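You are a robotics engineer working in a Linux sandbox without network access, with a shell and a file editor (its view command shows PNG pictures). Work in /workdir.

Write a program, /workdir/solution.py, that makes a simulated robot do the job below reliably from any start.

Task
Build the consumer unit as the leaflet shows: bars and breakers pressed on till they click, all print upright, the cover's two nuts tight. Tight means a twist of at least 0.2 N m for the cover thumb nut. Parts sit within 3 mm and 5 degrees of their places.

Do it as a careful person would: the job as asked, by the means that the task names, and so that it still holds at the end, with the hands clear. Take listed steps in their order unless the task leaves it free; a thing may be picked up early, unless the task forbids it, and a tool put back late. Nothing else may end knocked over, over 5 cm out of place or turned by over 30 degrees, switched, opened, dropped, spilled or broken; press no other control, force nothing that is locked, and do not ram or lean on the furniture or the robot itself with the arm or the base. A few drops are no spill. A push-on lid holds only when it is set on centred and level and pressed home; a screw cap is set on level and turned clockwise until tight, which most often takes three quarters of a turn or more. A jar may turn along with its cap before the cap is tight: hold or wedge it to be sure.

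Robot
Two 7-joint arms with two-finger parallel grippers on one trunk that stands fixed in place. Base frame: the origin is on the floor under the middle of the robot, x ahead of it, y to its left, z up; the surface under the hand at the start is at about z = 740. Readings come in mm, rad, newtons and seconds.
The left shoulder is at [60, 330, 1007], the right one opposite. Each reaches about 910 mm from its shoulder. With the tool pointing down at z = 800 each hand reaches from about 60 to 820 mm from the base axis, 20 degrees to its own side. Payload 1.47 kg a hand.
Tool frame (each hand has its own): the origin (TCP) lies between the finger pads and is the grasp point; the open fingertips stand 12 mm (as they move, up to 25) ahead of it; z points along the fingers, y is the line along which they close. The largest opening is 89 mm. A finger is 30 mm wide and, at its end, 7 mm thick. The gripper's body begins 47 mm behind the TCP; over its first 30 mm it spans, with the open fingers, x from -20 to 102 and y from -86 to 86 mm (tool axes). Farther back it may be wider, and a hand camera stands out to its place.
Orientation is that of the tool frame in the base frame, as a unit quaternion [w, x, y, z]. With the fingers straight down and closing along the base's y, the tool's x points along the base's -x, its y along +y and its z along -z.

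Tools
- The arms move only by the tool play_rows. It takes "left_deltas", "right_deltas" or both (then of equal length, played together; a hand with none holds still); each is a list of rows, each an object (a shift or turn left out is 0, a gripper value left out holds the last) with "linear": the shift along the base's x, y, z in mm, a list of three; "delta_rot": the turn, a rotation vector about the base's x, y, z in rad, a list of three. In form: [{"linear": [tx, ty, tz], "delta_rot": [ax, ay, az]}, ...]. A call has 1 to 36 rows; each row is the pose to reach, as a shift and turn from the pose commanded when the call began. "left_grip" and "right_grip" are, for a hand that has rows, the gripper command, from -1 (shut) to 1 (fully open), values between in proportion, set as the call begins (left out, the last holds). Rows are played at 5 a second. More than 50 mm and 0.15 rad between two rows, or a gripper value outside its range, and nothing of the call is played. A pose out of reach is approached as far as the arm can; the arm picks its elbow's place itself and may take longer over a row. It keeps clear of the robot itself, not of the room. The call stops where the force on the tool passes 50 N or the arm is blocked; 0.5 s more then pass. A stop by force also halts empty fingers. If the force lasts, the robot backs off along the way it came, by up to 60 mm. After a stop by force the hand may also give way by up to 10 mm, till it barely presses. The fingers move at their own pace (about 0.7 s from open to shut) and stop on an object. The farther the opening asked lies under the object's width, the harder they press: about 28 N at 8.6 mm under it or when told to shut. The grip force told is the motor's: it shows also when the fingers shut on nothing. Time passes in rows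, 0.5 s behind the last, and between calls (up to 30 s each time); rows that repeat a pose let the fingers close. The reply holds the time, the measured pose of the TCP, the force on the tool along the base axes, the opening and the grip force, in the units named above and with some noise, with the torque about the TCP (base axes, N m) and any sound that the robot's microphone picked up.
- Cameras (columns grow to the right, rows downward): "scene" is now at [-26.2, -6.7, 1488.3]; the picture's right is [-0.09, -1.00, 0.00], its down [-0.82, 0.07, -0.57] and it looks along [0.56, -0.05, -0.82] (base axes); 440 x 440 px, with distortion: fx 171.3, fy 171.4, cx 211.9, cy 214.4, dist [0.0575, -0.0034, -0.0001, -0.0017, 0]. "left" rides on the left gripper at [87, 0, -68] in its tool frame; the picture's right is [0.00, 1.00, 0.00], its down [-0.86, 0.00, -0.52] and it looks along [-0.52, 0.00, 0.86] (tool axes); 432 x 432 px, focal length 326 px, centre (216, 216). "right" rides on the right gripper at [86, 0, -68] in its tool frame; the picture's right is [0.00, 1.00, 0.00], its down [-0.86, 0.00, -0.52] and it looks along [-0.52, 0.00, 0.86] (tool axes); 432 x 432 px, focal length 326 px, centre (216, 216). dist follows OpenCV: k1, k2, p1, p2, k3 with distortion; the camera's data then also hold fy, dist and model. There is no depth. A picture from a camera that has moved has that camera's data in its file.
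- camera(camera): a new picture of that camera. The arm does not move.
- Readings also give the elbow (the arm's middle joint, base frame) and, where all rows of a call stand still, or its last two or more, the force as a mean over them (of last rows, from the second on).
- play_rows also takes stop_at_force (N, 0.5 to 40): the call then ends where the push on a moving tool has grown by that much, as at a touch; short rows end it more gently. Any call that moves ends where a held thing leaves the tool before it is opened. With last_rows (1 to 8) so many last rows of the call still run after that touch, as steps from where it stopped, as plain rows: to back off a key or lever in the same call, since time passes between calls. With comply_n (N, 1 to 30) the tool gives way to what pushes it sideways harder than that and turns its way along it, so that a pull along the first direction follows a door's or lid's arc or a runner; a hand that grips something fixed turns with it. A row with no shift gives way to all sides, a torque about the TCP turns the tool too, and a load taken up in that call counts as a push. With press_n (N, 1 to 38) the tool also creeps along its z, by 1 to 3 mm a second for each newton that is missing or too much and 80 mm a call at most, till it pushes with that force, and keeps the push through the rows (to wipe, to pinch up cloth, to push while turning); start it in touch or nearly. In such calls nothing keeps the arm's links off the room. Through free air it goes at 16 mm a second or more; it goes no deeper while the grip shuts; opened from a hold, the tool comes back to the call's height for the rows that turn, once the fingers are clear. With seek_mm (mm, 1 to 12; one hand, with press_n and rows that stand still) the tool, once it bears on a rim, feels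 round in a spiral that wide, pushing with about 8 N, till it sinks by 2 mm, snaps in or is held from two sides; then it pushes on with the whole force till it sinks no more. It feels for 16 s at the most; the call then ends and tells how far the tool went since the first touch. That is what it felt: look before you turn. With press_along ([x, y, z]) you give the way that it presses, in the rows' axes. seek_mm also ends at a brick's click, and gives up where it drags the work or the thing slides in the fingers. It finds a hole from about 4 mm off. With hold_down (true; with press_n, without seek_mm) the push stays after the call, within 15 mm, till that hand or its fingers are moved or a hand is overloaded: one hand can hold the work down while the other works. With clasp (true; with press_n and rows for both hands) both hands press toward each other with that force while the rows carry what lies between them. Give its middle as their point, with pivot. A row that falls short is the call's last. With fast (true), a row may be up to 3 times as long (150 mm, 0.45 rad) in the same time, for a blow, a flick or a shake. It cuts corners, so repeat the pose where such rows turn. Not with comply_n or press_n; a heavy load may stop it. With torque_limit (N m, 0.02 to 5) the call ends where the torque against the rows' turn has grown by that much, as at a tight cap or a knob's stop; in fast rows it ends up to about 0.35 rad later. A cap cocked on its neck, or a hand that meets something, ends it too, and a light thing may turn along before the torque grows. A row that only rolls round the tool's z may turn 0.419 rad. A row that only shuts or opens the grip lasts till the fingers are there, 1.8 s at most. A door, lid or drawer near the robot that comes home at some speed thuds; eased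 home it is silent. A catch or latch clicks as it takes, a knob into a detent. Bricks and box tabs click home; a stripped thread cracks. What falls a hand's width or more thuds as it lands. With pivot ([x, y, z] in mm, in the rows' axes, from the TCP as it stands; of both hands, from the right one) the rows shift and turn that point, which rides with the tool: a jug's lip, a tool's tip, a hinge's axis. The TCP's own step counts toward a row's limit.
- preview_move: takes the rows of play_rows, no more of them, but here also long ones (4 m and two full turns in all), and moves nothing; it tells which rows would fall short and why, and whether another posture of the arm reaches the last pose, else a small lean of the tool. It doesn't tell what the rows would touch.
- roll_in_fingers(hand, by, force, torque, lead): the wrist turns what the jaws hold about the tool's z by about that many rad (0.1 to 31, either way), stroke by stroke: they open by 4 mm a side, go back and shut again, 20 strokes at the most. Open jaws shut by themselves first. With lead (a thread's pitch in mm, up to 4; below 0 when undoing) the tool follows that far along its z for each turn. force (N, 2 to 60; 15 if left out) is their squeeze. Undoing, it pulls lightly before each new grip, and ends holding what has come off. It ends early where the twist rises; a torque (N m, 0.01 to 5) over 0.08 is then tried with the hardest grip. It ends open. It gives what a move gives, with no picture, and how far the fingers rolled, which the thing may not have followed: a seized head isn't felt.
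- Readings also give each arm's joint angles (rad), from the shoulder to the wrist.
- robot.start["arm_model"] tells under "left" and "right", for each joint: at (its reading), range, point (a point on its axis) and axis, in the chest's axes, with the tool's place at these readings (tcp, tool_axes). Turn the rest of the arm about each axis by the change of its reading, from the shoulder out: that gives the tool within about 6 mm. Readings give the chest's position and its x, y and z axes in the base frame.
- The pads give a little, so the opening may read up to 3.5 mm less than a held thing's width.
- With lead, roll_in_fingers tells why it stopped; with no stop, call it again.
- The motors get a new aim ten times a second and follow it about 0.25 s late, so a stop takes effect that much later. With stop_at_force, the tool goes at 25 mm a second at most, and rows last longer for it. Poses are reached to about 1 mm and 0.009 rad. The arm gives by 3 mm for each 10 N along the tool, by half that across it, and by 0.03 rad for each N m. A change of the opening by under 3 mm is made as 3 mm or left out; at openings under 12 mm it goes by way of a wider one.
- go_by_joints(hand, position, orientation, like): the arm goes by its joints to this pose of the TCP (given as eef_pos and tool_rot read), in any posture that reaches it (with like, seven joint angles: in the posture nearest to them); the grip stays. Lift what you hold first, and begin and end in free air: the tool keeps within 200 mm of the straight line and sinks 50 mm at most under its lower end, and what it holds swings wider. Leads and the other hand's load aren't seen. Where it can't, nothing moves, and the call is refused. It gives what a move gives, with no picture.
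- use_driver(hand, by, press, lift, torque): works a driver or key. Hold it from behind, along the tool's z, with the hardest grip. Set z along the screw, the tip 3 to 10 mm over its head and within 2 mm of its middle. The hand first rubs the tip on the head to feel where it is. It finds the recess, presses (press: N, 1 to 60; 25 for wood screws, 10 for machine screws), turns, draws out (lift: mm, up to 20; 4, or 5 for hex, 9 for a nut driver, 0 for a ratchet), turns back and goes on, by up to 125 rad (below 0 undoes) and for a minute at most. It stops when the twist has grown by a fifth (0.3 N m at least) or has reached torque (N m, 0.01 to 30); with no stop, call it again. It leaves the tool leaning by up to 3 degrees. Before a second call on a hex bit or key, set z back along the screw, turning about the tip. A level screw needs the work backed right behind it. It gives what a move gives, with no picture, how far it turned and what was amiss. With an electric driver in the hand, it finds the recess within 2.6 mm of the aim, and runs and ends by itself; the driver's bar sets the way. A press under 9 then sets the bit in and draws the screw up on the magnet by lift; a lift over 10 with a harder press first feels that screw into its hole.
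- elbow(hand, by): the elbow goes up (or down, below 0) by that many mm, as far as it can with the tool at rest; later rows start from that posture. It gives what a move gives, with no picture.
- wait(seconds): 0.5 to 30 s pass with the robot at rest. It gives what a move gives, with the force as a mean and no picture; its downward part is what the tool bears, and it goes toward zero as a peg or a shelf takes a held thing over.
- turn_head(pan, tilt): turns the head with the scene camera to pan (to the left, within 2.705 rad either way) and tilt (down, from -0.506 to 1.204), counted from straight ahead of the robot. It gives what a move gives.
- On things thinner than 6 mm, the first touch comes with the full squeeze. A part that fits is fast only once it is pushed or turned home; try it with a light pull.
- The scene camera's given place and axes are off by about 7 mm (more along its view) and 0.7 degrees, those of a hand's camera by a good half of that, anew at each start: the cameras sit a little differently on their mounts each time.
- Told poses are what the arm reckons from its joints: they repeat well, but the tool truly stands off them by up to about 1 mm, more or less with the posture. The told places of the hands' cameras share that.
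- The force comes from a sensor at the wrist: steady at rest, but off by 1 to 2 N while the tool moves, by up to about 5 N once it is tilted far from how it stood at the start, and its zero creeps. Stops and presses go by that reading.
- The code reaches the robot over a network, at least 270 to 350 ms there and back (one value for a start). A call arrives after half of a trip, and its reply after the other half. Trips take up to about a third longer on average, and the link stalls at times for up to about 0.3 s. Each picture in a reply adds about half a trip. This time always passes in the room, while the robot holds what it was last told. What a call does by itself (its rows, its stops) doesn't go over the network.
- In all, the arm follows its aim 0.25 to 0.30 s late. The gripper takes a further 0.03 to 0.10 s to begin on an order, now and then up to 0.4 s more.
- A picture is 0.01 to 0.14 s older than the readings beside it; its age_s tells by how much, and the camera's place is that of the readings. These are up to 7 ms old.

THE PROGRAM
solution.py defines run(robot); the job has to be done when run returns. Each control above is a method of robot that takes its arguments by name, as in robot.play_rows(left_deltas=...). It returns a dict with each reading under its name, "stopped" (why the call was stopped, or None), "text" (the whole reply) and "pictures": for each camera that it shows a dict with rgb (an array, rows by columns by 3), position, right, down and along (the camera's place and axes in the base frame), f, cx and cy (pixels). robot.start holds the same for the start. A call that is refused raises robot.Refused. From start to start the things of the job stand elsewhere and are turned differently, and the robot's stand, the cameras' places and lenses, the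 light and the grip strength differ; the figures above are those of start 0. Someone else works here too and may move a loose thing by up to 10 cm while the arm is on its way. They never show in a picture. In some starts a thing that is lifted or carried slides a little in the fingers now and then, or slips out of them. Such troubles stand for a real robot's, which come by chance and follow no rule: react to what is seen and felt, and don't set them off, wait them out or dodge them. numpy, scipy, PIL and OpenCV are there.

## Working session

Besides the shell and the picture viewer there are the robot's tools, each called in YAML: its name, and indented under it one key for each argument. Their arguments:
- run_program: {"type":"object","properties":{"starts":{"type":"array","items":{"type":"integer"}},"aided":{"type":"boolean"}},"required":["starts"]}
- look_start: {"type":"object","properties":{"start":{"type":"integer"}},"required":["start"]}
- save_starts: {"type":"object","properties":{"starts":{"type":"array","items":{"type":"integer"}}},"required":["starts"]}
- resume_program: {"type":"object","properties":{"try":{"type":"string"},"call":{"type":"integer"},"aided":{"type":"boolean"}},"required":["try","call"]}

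Start 0 reads:
time_s: 0.0
left_eef_pos: [377.1, 106.7, 1070.1]
left_tool_rot: [0.0, -0.001, 1.0, 0.0]
left_force: [0.0, 0.0, 0.0]
left_wrist_torque: [0.0, 0.0, 0.0]
left_width: 88.9
left_grip_force: 0.0
left_joint angles: [0.771, -0.312, -0.133, 2.059, -0.042, 1.391, -2.487]
left_elbow: [36.0, 362.8, 1302.0]
right_eef_pos: [419.0, -197.0, 1037.4]
right_tool_rot: [0.0, 0.0, 1.0, 0.0]
right_force: [0.0, 0.0, 0.0]
right_wrist_torque: [0.0, 0.0, 0.0]
right_width: 88.9
right_grip_force: 0.1
right_joint angles: [1.401, -0.538, -0.838, 2.149, -0.396, 1.386, -2.424]
right_elbow: [78.9, -454.0, 1277.1]
chest position: [0.2, -0.0, 1007.0]
chest axes: [[1.0, 0.0004, 0.0], [-0.0004, 1.0, 0.0], [0.0, 0.0, 1.0]]
head pan, tilt: [-0.089, 0.969]
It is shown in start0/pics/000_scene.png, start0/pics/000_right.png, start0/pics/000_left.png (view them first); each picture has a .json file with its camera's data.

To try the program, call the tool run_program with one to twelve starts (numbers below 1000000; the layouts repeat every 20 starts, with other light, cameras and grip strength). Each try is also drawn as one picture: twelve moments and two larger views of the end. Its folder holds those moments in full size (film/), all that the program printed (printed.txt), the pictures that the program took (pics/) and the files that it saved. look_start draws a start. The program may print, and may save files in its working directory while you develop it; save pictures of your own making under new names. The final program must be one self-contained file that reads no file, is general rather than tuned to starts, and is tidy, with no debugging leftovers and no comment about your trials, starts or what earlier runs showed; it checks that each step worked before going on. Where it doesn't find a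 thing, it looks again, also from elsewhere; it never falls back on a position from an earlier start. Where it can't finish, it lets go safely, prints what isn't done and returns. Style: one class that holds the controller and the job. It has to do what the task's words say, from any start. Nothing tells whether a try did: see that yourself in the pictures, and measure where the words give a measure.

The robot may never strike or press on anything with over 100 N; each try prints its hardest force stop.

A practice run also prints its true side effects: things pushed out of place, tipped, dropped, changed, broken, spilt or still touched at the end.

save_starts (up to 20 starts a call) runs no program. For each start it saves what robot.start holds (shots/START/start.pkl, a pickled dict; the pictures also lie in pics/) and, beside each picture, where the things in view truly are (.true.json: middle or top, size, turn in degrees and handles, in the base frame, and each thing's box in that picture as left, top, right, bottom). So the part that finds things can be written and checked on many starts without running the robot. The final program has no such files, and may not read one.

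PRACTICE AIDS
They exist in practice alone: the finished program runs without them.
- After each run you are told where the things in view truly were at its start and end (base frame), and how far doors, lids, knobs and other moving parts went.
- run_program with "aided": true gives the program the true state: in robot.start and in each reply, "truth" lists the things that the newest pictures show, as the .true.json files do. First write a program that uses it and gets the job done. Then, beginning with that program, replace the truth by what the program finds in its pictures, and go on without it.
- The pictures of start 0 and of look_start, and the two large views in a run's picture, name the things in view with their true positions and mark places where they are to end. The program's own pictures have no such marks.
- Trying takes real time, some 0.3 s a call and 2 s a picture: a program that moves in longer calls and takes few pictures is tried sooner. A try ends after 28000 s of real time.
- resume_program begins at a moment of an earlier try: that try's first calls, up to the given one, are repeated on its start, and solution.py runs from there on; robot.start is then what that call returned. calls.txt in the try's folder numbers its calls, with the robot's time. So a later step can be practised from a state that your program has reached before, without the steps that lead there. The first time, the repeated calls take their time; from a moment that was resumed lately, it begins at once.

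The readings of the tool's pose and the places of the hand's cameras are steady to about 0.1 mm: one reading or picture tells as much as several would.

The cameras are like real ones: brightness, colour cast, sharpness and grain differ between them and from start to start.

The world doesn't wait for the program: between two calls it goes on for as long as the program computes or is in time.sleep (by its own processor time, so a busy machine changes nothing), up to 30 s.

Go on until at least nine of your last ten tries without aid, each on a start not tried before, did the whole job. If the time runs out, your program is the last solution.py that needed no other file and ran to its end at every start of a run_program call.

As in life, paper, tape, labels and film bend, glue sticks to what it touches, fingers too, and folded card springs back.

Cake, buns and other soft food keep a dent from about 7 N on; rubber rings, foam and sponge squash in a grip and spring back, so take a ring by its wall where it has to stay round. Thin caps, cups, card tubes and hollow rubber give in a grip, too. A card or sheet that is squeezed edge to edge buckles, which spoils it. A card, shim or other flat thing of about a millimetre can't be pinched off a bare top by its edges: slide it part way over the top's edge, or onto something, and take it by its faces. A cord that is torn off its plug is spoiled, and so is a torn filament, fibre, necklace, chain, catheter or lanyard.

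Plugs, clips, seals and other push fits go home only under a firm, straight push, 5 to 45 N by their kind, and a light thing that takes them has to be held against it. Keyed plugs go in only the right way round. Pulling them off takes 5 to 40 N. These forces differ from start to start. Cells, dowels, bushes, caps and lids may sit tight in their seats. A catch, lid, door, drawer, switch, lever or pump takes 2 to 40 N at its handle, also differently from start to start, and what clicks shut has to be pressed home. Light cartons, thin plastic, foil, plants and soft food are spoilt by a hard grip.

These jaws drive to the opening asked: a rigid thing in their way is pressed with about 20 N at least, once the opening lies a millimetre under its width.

```bash
cd /workdir; ls -laR . | head -50; cat start0/pics/*.json; nproc; free -g; python3 --version; pip list 2>/dev/null
```

```text
.:
total 16
drwxr-xr-x  4 agent agent 4096 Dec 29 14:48 .
drwxr-xr-x 22 root  root  4096 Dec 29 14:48 ..
drwxr-xr-x  2 agent agent 4096 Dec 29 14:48 pics
drwxr-xr-x  3 agent agent 4096 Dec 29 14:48 start0

./pics:
total 8
drwxr-xr-x 2 agent agent 4096 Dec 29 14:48 .
drwxr-xr-x 4 agent agent 4096 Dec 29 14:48 ..

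./start0:
total 12
drwxr-xr-x 3 agent agent 4096 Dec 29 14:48 .
drwxr-xr-x 4 agent agent 4096 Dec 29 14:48 ..
drwxr-xr-x 2 agent agent 4096 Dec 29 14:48 pics

./start0/pics:
total 796
drwxr-xr-x 2 agent agent   4096 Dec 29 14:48 .
drwxr-xr-x 3 agent agent   4096 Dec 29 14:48 ..
-rw-r--r-- 1 agent agent    192 Jan  1  1970 000_left.json
-rw-r--r-- 1 agent agent 277589 Jan  1  1970 000_left.png
-rw-r--r-- 1 agent agent    196 Jan  1  1970 000_right.json
-rw-r--r-- 1 agent agent 260798 Jan  1  1970 000_right.png
-rw-r--r-- 1 agent agent    274 Jan  1  1970 000_scene.json
-rw-r--r-- 1 agent agent 249886 Jan  1  1970 000_scene.png
{"position": [290.2, 106.6, 1137.0], "right": [-0.0023, 1.0, -0.0012], "down": [0.856, 0.0025, 0.5169], "along": [0.5169, 0.0002, -0.856], "f": 325.8, "cx": 216.0, "cy": 216.0, "age_s": 0.042}{"position": [331.7, -197.0, 1105.0], "right": [-0.0009, 1.0, -0.0012], "down": [0.8561, 0.0014, 0.5167], "along": [0.5167, -0.0006, -0.8561], "f": 325.8, "cx": 216.0, "cy": 216.0, "age_s": 0.048}{"position": [-26.2, -6.7, 1488.3], "right": [-0.0883, -0.9961, 0.0], "down": [-0.8213, 0.0728, -0.5659], "along": [0.5636, -0.05, -0.8245], "f": 171.3, "cx": 211.9, "cy": 214.4, "fy": 171.4, "dist": [0.0575, -0.0034, -0.0001, -0.0017, 0], "model": "radial", "age_s": 0.035}2
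               total        used        free      shared  buff/cache   available
Mem:               3           0           3           0           0           3
Swap:              0           0           0
Python 3.13.15
```

View /workdir/start0/pics/000_scene.png

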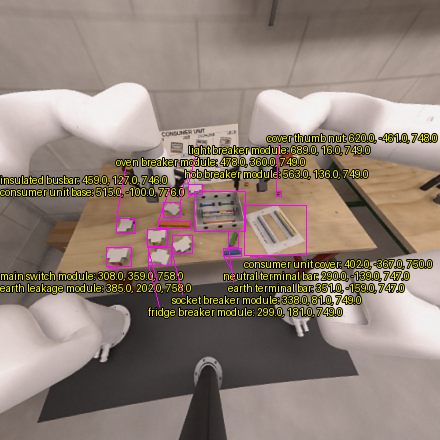

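View /workdir/start0/pics/000_right.png

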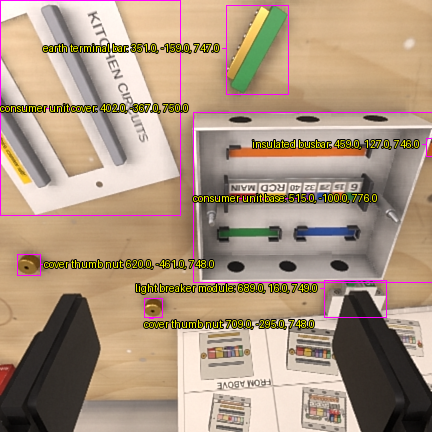

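View /workdir/start0/pics/000_left.png

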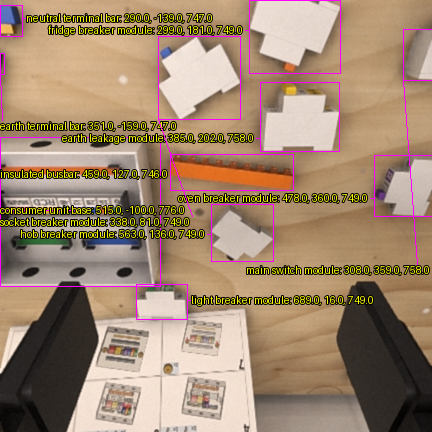

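save_starts:
  starts: [0,1,2,3,4,5,6,7,8,9,10,11,12,13,14,15,16,17,18,19]

```text
shots/0: start.pkl, pics/000_scene.true.json, pics/000_right.true.json, pics/000_left.true.json
shots/1: start.pkl, pics/000_scene.true.json, pics/000_right.true.json, pics/000_left.true.json
shots/2: start.pkl, pics/000_scene.true.json, pics/000_right.true.json, pics/000_left.true.json
shots/3: start.pkl, pics/000_scene.true.json, pics/000_right.true.json, pics/000_left.true.json
shots/4: start.pkl, pics/000_scene.true.json, pics/000_right.true.json, pics/000_left.true.json
shots/5: start.pkl, pics/000_scene.true.json, pics/000_right.true.json, pics/000_left.true.json
shots/6: start.pkl, pics/000_scene.true.json, pics/000_right.true.json, pics/000_left.true.json
shots/7: start.pkl, pics/000_scene.true.json, pics/000_right.true.json, pics/000_left.true.json
shots/8: start.pkl, pics/000_scene.true.json, pics/000_right.true.json, pics/000_left.true.json
shots/9: start.pkl, pics/000_scene.true.json, pics/000_right.true.json, pics/000_left.true.json
shots/10: start.pkl, pics/000_scene.true.json, pics/000_right.true.json, pics/000_left.true.json
shots/11: start.pkl, pics/000_scene.true.json, pics/000_right.true.json, pics/000_left.true.json
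shots/12: start.pkl, pics/000_scene.true.json, pics/000_right.true.json, pics/000_left.true.json
shots/13: start.pkl, pics/000_scene.true.json, pics/000_right.true.json, pics/000_left.true.json
shots/14: start.pkl, pics/000_scene.true.json, pics/000_right.true.json, pics/000_left.true.json
shots/15: start.pkl, pics/000_scene.true.json, pics/000_right.true.json, pics/000_left.true.json
shots/16: start.pkl, pics/000_scene.true.json, pics/000_right.true.json, pics/000_left.true.json
shots/17: start.pkl, pics/000_scene.true.json, pics/000_right.true.json, pics/000_left.true.json
shots/18: start.pkl, pics/000_scene.true.json, pics/000_right.true.json, pics/000_left.true.json
shots/19: start.pkl, pics/000_scene.true.json, pics/000_right.true.json, pics/000_left.true.json
```

look_start:
  start: 1

```text
time_s: 0.0
left_eef_pos: [383.3, 78.7, 1067.6]
left_tool_rot: [0.0, 0.001, 1.0, 0.0]
left_force: [0.0, 0.0, 0.0]
left_wrist_torque: [0.0, 0.0, 0.0]
left_width: 88.7
left_grip_force: 0.1
left_joint angles: [0.695, -0.236, -0.03, 2.0, -0.007, 1.375, -2.475]
left_elbow: [46.9, 342.0, 1304.1]
right_eef_pos: [421.1, -191.3, 1084.3]
right_tool_rot: [0.0, -0.001, 1.0, 0.0]
right_force: [0.0, 0.0, 0.0]
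right_wrist_torque: [0.0, 0.0, 0.0]
right_width: 88.7
right_grip_force: 0.1
right_joint angles: [1.426, -0.506, -0.812, 2.005, -0.36, 1.506, -2.436]
right_elbow: [82.0, -445.0, 1281.0]
chest position: [0.2, 0.1, 1006.9]
chest axes: [[1.0, 0.0004, 0.0], [-0.0004, 1.0, 0.0], [0.0, 0.0, 1.0]]
head pan, tilt: [-0.045, 0.986]
pictures: runs/002_start1/pics/000_scene.png, runs/002_start1/pics/000_right.png, runs/002_start1/pics/000_left.png
```

```bash
cd /workdir; ls shots/0 shots/0/pics; cat shots/0/pics/000_scene.true.json | python3 -m json.tool --compact; echo; cat shots/0/pics/000_right.true.json; python3 -c "
import pickle
s=pickle.load(open('shots/0/start.pkl','rb'))
for k,v in s.items():
    if k=='pictures':
        for c,p in v.items(): print(c,{a:(b if a!='rgb' else b.shape) for a,b in p.items()})
    else: print(k,repr(v))
"; python3 -c "
import numpy,scipy,cv2,PIL; print(numpy.__version__,scipy.__version__,cv2.__version__,PIL.__version__)"; which gcc g++ cc
```

```text
shots/0:
pics
start.pkl

shots/0/pics:
000_left.json
000_left.png
000_left.true.json
000_right.json
000_right.png
000_right.true.json
000_scene.json
000_scene.png
000_scene.true.json
{"time_s":0.0,"things":[{"name":"consumer unit base","centre":[515.0,-100.0,776.0],"size":[236.0,200.0,73.0],"yaw":-90.0,"tilt":0,"foot_top_z":[740.0,813.0],"box":[194,191,245,231]},{"name":"consumer unit cover","centre":[402.0,-367.0,750.0],"size":[236.0,200.0,21.0],"yaw":16.0,"tilt":0,"foot_top_z":[740.0,761.0],"box":[244,205,306,255]},{"name":"neutral terminal bar","centre":[290.0,-139.0,747.0],"size":[80.0,14.0,27.0],"yaw":89.0,"tilt":90,"foot_top_z":[740.0,754.0],"box":[223,248,241,256]},{"name":"earth terminal bar","centre":[351.0,-159.0,747.0],"size":[80.0,14.0,27.0],"yaw":-29.0,"tilt":90,"foot_top_z":[740.0,754.0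],"box":[228,231,238,247]},{"name":"insulated busbar","centre":[459.0,127.0,746.0],"size":[160.0,12.0,27.0],"yaw":-97.0,"tilt":90,"foot_top_z":[740.0,752.0],"box":[158,221,191,228]},{"name":"main switch module","centre":[308.0,359.0,758.0],"size":[36.0,80.0,70.0],"yaw":178.0,"tilt":90,"foot_top_z":[740.0,776.0],"box":[106,247,131,266]},{"name":"earth leakage module","centre":[385.0,202.0,758.0],"size":[36.0,80.0,70.0],"yaw":-179.0,"tilt":90,"foot_top_z":[740.0,776.0],"box":[147,229,167,246]},{"name":"hob breaker module","centre":[563.0,136.0,749.0],"size":[18.0,80.0,70.0],"yaw":-36.0,"tilt":90,"foot_top_z":[740.0,758.0],"box":[163,202,180,217]},{"name":"oven breaker module","centre":[478.0,360.0,749.0],"size":[18.0,80.0,70.0],"yaw":-93.0,"tilt":90,"foot_top_z":[740.0,758.0],"box":[116,218,135,233]},{"name":"socket breaker module","centre":[338.0,81.0,749.0],"size":[18.0,80.0,70.0],"yaw":-148.0,"tilt":90,"foot_top_z":[740.0,758.0],"box":[172,235,192,253]},{"name":"fridge breaker module","centre":[299.0,181.0,749.0],"size":[18.0,80.0,70.0],"yaw":-18.0,"tilt":90,"foot_top_z":[740.0,758.0],"box":[148,247,171,265]},{"name":"light breaker module","centre":[689.0,16.0,749.0],"size":[18.0,80.0,70.0],"yaw":88.0,"tilt":90,"foot_top_z":[740.0,758.0],"box":[188,184,202,194]},{"name":"cover thumb nut","centre":[709.0,-295.0,748.0],"size":[27.0,25.0,16.0],"yaw":-144.0,"tilt":0,"foot_top_z":[740.0,756.0]},{"name":"cover thumb nut","centre":[620.0,-461.0,748.0],"size":[27.0,25.0,16.0],"yaw":-85.0,"tilt":0,"foot_top_z":[740.0,756.0],"box":[276,191,281,196]}]}

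{"time_s": 0.0, "things": [{"name": "consumer unit base", "centre": [515.0, -100.0, 776.0], "size": [236.0, 200.0, 73.0], "yaw": -90.0, "tilt": 0, "foot_top_z": [740.0, 813.0], "box": [193, 112, 432, 282]}, {"name": "consumer unit cover", "centre": [402.0, -367.0, 750.0], "size": [236.0, 200.0, 21.0], "yaw": 16.0, "tilt": 0, "foot_top_z": [740.0, 761.0], "box": [0, 0, 180, 215]}, {"name": "neutral terminal bar", "centre": [290.0, -139.0, 747.0], "size": [80.0, 14.0, 27.0], "yaw": 89.0, "tilt": 90, "foot_top_z": [740.0, 754.0]}, {"name": "earth terminal bar", "centre": [351.0, -159.0, 747.0], "size": [80.0, 14.0, 27.0], "yaw": -29.0, "tilt": 90, "foot_top_z": [740.0, 754.0], "box": [226, 5, 288, 94]}, {"name": "insulated busbar", "centre": [459.0, 127.0, 746.0], "size": [160.0, 12.0, 27.0], "yaw": -97.0, "tilt": 90, "foot_top_z": [740.0, 752.0], "box": [426, 138, 432, 156]}, {"name": "main switch module", "centre": [308.0, 359.0, 758.0], "size": [36.0, 80.0, 70.0], "yaw": 178.0, "tilt": 90, "foot_top_z": [740.0, 776.0]}, {"name": "earth leakage module", "centre": [385.0, 202.0, 758.0], "size": [36.0, 80.0, 70.0], "yaw": -179.0, "tilt": 90, "foot_top_z": [740.0, 776.0]}, {"name": "hob breaker module", "centre": [563.0, 136.0, 749.0], "size": [18.0, 80.0, 70.0], "yaw": -36.0, "tilt": 90, "foot_top_z": [740.0, 758.0]}, {"name": "oven breaker module", "centre": [478.0, 360.0, 749.0], "size": [18.0, 80.0, 70.0], "yaw": -93.0, "tilt": 90, "foot_top_z": [740.0, 758.0]}, {"name": "socket breaker module", "centre": [338.0, 81.0, 749.0], "size": [18.0, 80.0, 70.0], "yaw": -148.0, "tilt": 90, "foot_top_z": [740.0, 758.0]}, {"name": "fridge breaker module", "centre": [299.0, 181.0, 749.0], "size": [18.0, 80.0, 70.0], "yaw": -18.0, "tilt": 90, "foot_top_z": [740.0, 758.0]}, {"name": "light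 breaker module", "centre": [689.0, 16.0, 749.0], "size": [18.0, 80.0, 70.0], "yaw": 88.0, "tilt": 90, "foot_top_z": [740.0, 758.0], "box": [324, 280, 386, 317]}, {"name": "cover thumb nut", "centre": [709.0, -295.0, 748.0], "size": [27.0, 25.0, 16.0], "yaw": -144.0, "tilt": 0, "foot_top_z": [740.0, 756.0], "box": [144, 298, 162, 317]}, {"name": "cover thumb nut", "centre": [620.0, -461.0, 748.0], "size": [27.0, 25.0, 16.0], "yaw": -85.0, "tilt": 0, "foot_top_z": [740.0, 756.0], "box": [17, 254, 40, 275]}]}stopped None
text 'time_s: 0.0\nleft_eef_pos: [377.1, 106.7, 1070.1]\nleft_tool_rot: [0.0, -0.001, 1.0, 0.0]\nleft_force: [0.0, 0.0, 0.0]\nleft_wrist_torque: [0.0, 0.0, 0.0]\nleft_width: 88.9\nleft_grip_force: 0.0\nleft_joint angles: [0.771, -0.312, -0.133, 2.059, -0.042, 1.391, -2.487]\nleft_elbow: [36.0, 362.8, 1302.0]\nright_eef_pos: [419.0, -197.0, 1037.4]\nright_tool_rot: [0.0, 0.0, 1.0, 0.0]\nright_force: [0.0, 0.0, 0.0]\nright_wrist_torque: [0.0, 0.0, 0.0]\nright_width: 88.9\nright_grip_force: 0.1\nright_joint angles: [1.401, -0.538, -0.838, 2.149, -0.396, 1.386, -2.424]\nright_elbow: [78.9, -454.0, 1277.1]\nchest position: [0.2, -0.0, 1007.0]\nchest axes: [[1.0, 0.0004, 0.0], [-0.0004, 1.0, 0.0], [0.0, 0.0, 1.0]]\nhead pan, tilt: [-0.089, 0.969]'
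time_s 0.0
left_eef_pos [377.1, 106.7, 1070.1]
left_tool_rot [0.0, -0.001, 1.0, 0.0]
left_force [0.0, 0.0, 0.0]
left_wrist_torque [0.0, 0.0, 0.0]
left_width 88.9
left_grip_force 0.0
left_joint angles [0.771, -0.312, -0.133, 2.059, -0.042, 1.391, -2.487]
left_elbow [36.0, 362.8, 1302.0]
right_eef_pos [419.0, -197.0, 1037.4]
right_tool_rot [0.0, 0.0, 1.0, 0.0]
right_force [0.0, 0.0, 0.0]
right_wrist_torque [0.0, 0.0, 0.0]
right_width 88.9
right_grip_force 0.1
right_joint angles [1.401, -0.538, -0.838, 2.149, -0.396, 1.386, -2.424]
right_elbow [78.9, -454.0, 1277.1]
chest position [0.2, -0.0, 1007.0]
chest axes [[1.0, 0.0004, 0.0], [-0.0004, 1.0, 0.0], [0.0, 0.0, 1.0]]
head pan, tilt [-0.089, 0.969]
scene {'position': array([ -26.2,   -6.7, 1488.3]), 'right': array([-0.0883, -0.9961,  0.    ]), 'down': array([-0.8213,  0.0728, -0.5659]), 'along': array([ 0.5636, -0.05  , -0.8245]), 'f': 171.3, 'cx': 211.9, 'cy': 214.4, 'fy': 171.4, 'dist': array([ 0.0575, -0.0034, -0.0001, -0.0017,  0.    ]), 'model': 'radial', 'age_s': 0.035, 'rgb': (440, 440, 3)}
right {'position': array([ 331.7, -197. , 1105. ]), 'right': array([-9.0e-04,  1.0e+00, -1.2e-03]), 'down': array([0.8561, 0.0014, 0.5167]), 'along': array([ 5.167e-01, -6.000e-04, -8.561e-01]), 'f': 325.8, 'cx': 216.0, 'cy': 216.0, 'age_s': 0.048, 'rgb': (432, 432, 3)}
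left {'position': array([ 290.2,  106.6, 1137. ]), 'right': array([-0.0023,  1.    , -0.0012]), 'down': array([0.856 , 0.0025, 0.5169]), 'along': array([ 5.169e-01,  2.000e-04, -8.560e-01]), 'f': 325.8, 'cx': 216.0, 'cy': 216.0, 'age_s': 0.042, 'rgb': (432, 432, 3)}
arm_model {'left': {'at': [0.77091, -0.31189, -0.13195, 2.05984, -0.04136, 1.39138, -2.48797], 'range': [[-3.05433, 3.05433], [-2.02458, 2.05949], [-3.05433, 3.05433], [-0.05236, 3.15905], [-3.05433, 3.05433], [-1.65806, 3.10669], [-3.05433, 3.05433]], 'point': [[60.0, 330.0, 0.0], [60.0, 330.0, 0.0], [-4.5, 392.6, 278.9], [35.9, 363.1, 294.8], [316.5, 152.6, 309.8], [316.5, 152.6, 309.8], [376.9, 106.4, 212.8]], 'axis': [[0.0, 0.0, -1.0], [0.6968, 0.7173, 0.0], [0.2201, -0.2138, -0.9518], [0.6009, 0.7983, -0.0404], [-0.7817, 0.5975, 0.1786], [0.6073, 0.7945, 0.0002], [0.0, -0.0003, 1.0]], 'slides': [False, False, False, False, False, False, False], 'tcp': [376.9, 106.5, 63.0], 'tool_axes': [[-1.0, -0.001, 0.0], [-0.001, 1.0, 0.0003], [0.0, 0.0003, -1.0]]}, 'right': {'at': [1.4022, -0.53686, -0.83723, 2.1492, -0.39654, 1.38649, -2.42426], 'range': [[-3.05433, 3.05433], [-2.02458, 2.05949], [-3.05433, 3.05433], [-0.05236, 3.15905], [-3.05433, 3.05433], [-1.65806, 3.10669], [-3.05433, 3.05433]], 'point': [[60.0, -330.0, 0.0], [60.0, -330.0, 0.0], [34.8, -477.7, 251.8], [78.4, -454.5, 269.8], [361.7, -247.1, 277.3], [361.7, -247.1, 277.3], [418.9, -197.2, 180.3]], 'axis': [[0.0, 0.0, 1.0], [-0.9858, 0.1679, 0.0], [-0.0859, -0.5042, 0.8593], [-0.5529, 0.7416, 0.3799], [0.7409, 0.6462, -0.1831], [-0.6573, 0.7537, 0.0002], [0.0, 0.0003, -1.0]], 'slides': [False, False, False, False, False, False, False], 'tcp': [418.9, -197.1, 30.5], 'tool_axes': [[-1.0, 0.0002, 0.0], [0.0002, 1.0, 0.0003], [0.0, 0.0003, -1.0]]}}
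2.3.5 1.16.1 4.12.0 12.3.0which: no gcc in (/usr/local/sbin:/usr/local/bin:/usr/sbin:/usr/bin:/sbin:/bin)
which: no g++ in (/usr/local/sbin:/usr/local/bin:/usr/sbin:/usr/bin:/sbin:/bin)
which: no cc in (/usr/local/sbin:/usr/local/bin:/usr/sbin:/usr/bin:/sbin:/bin)
```

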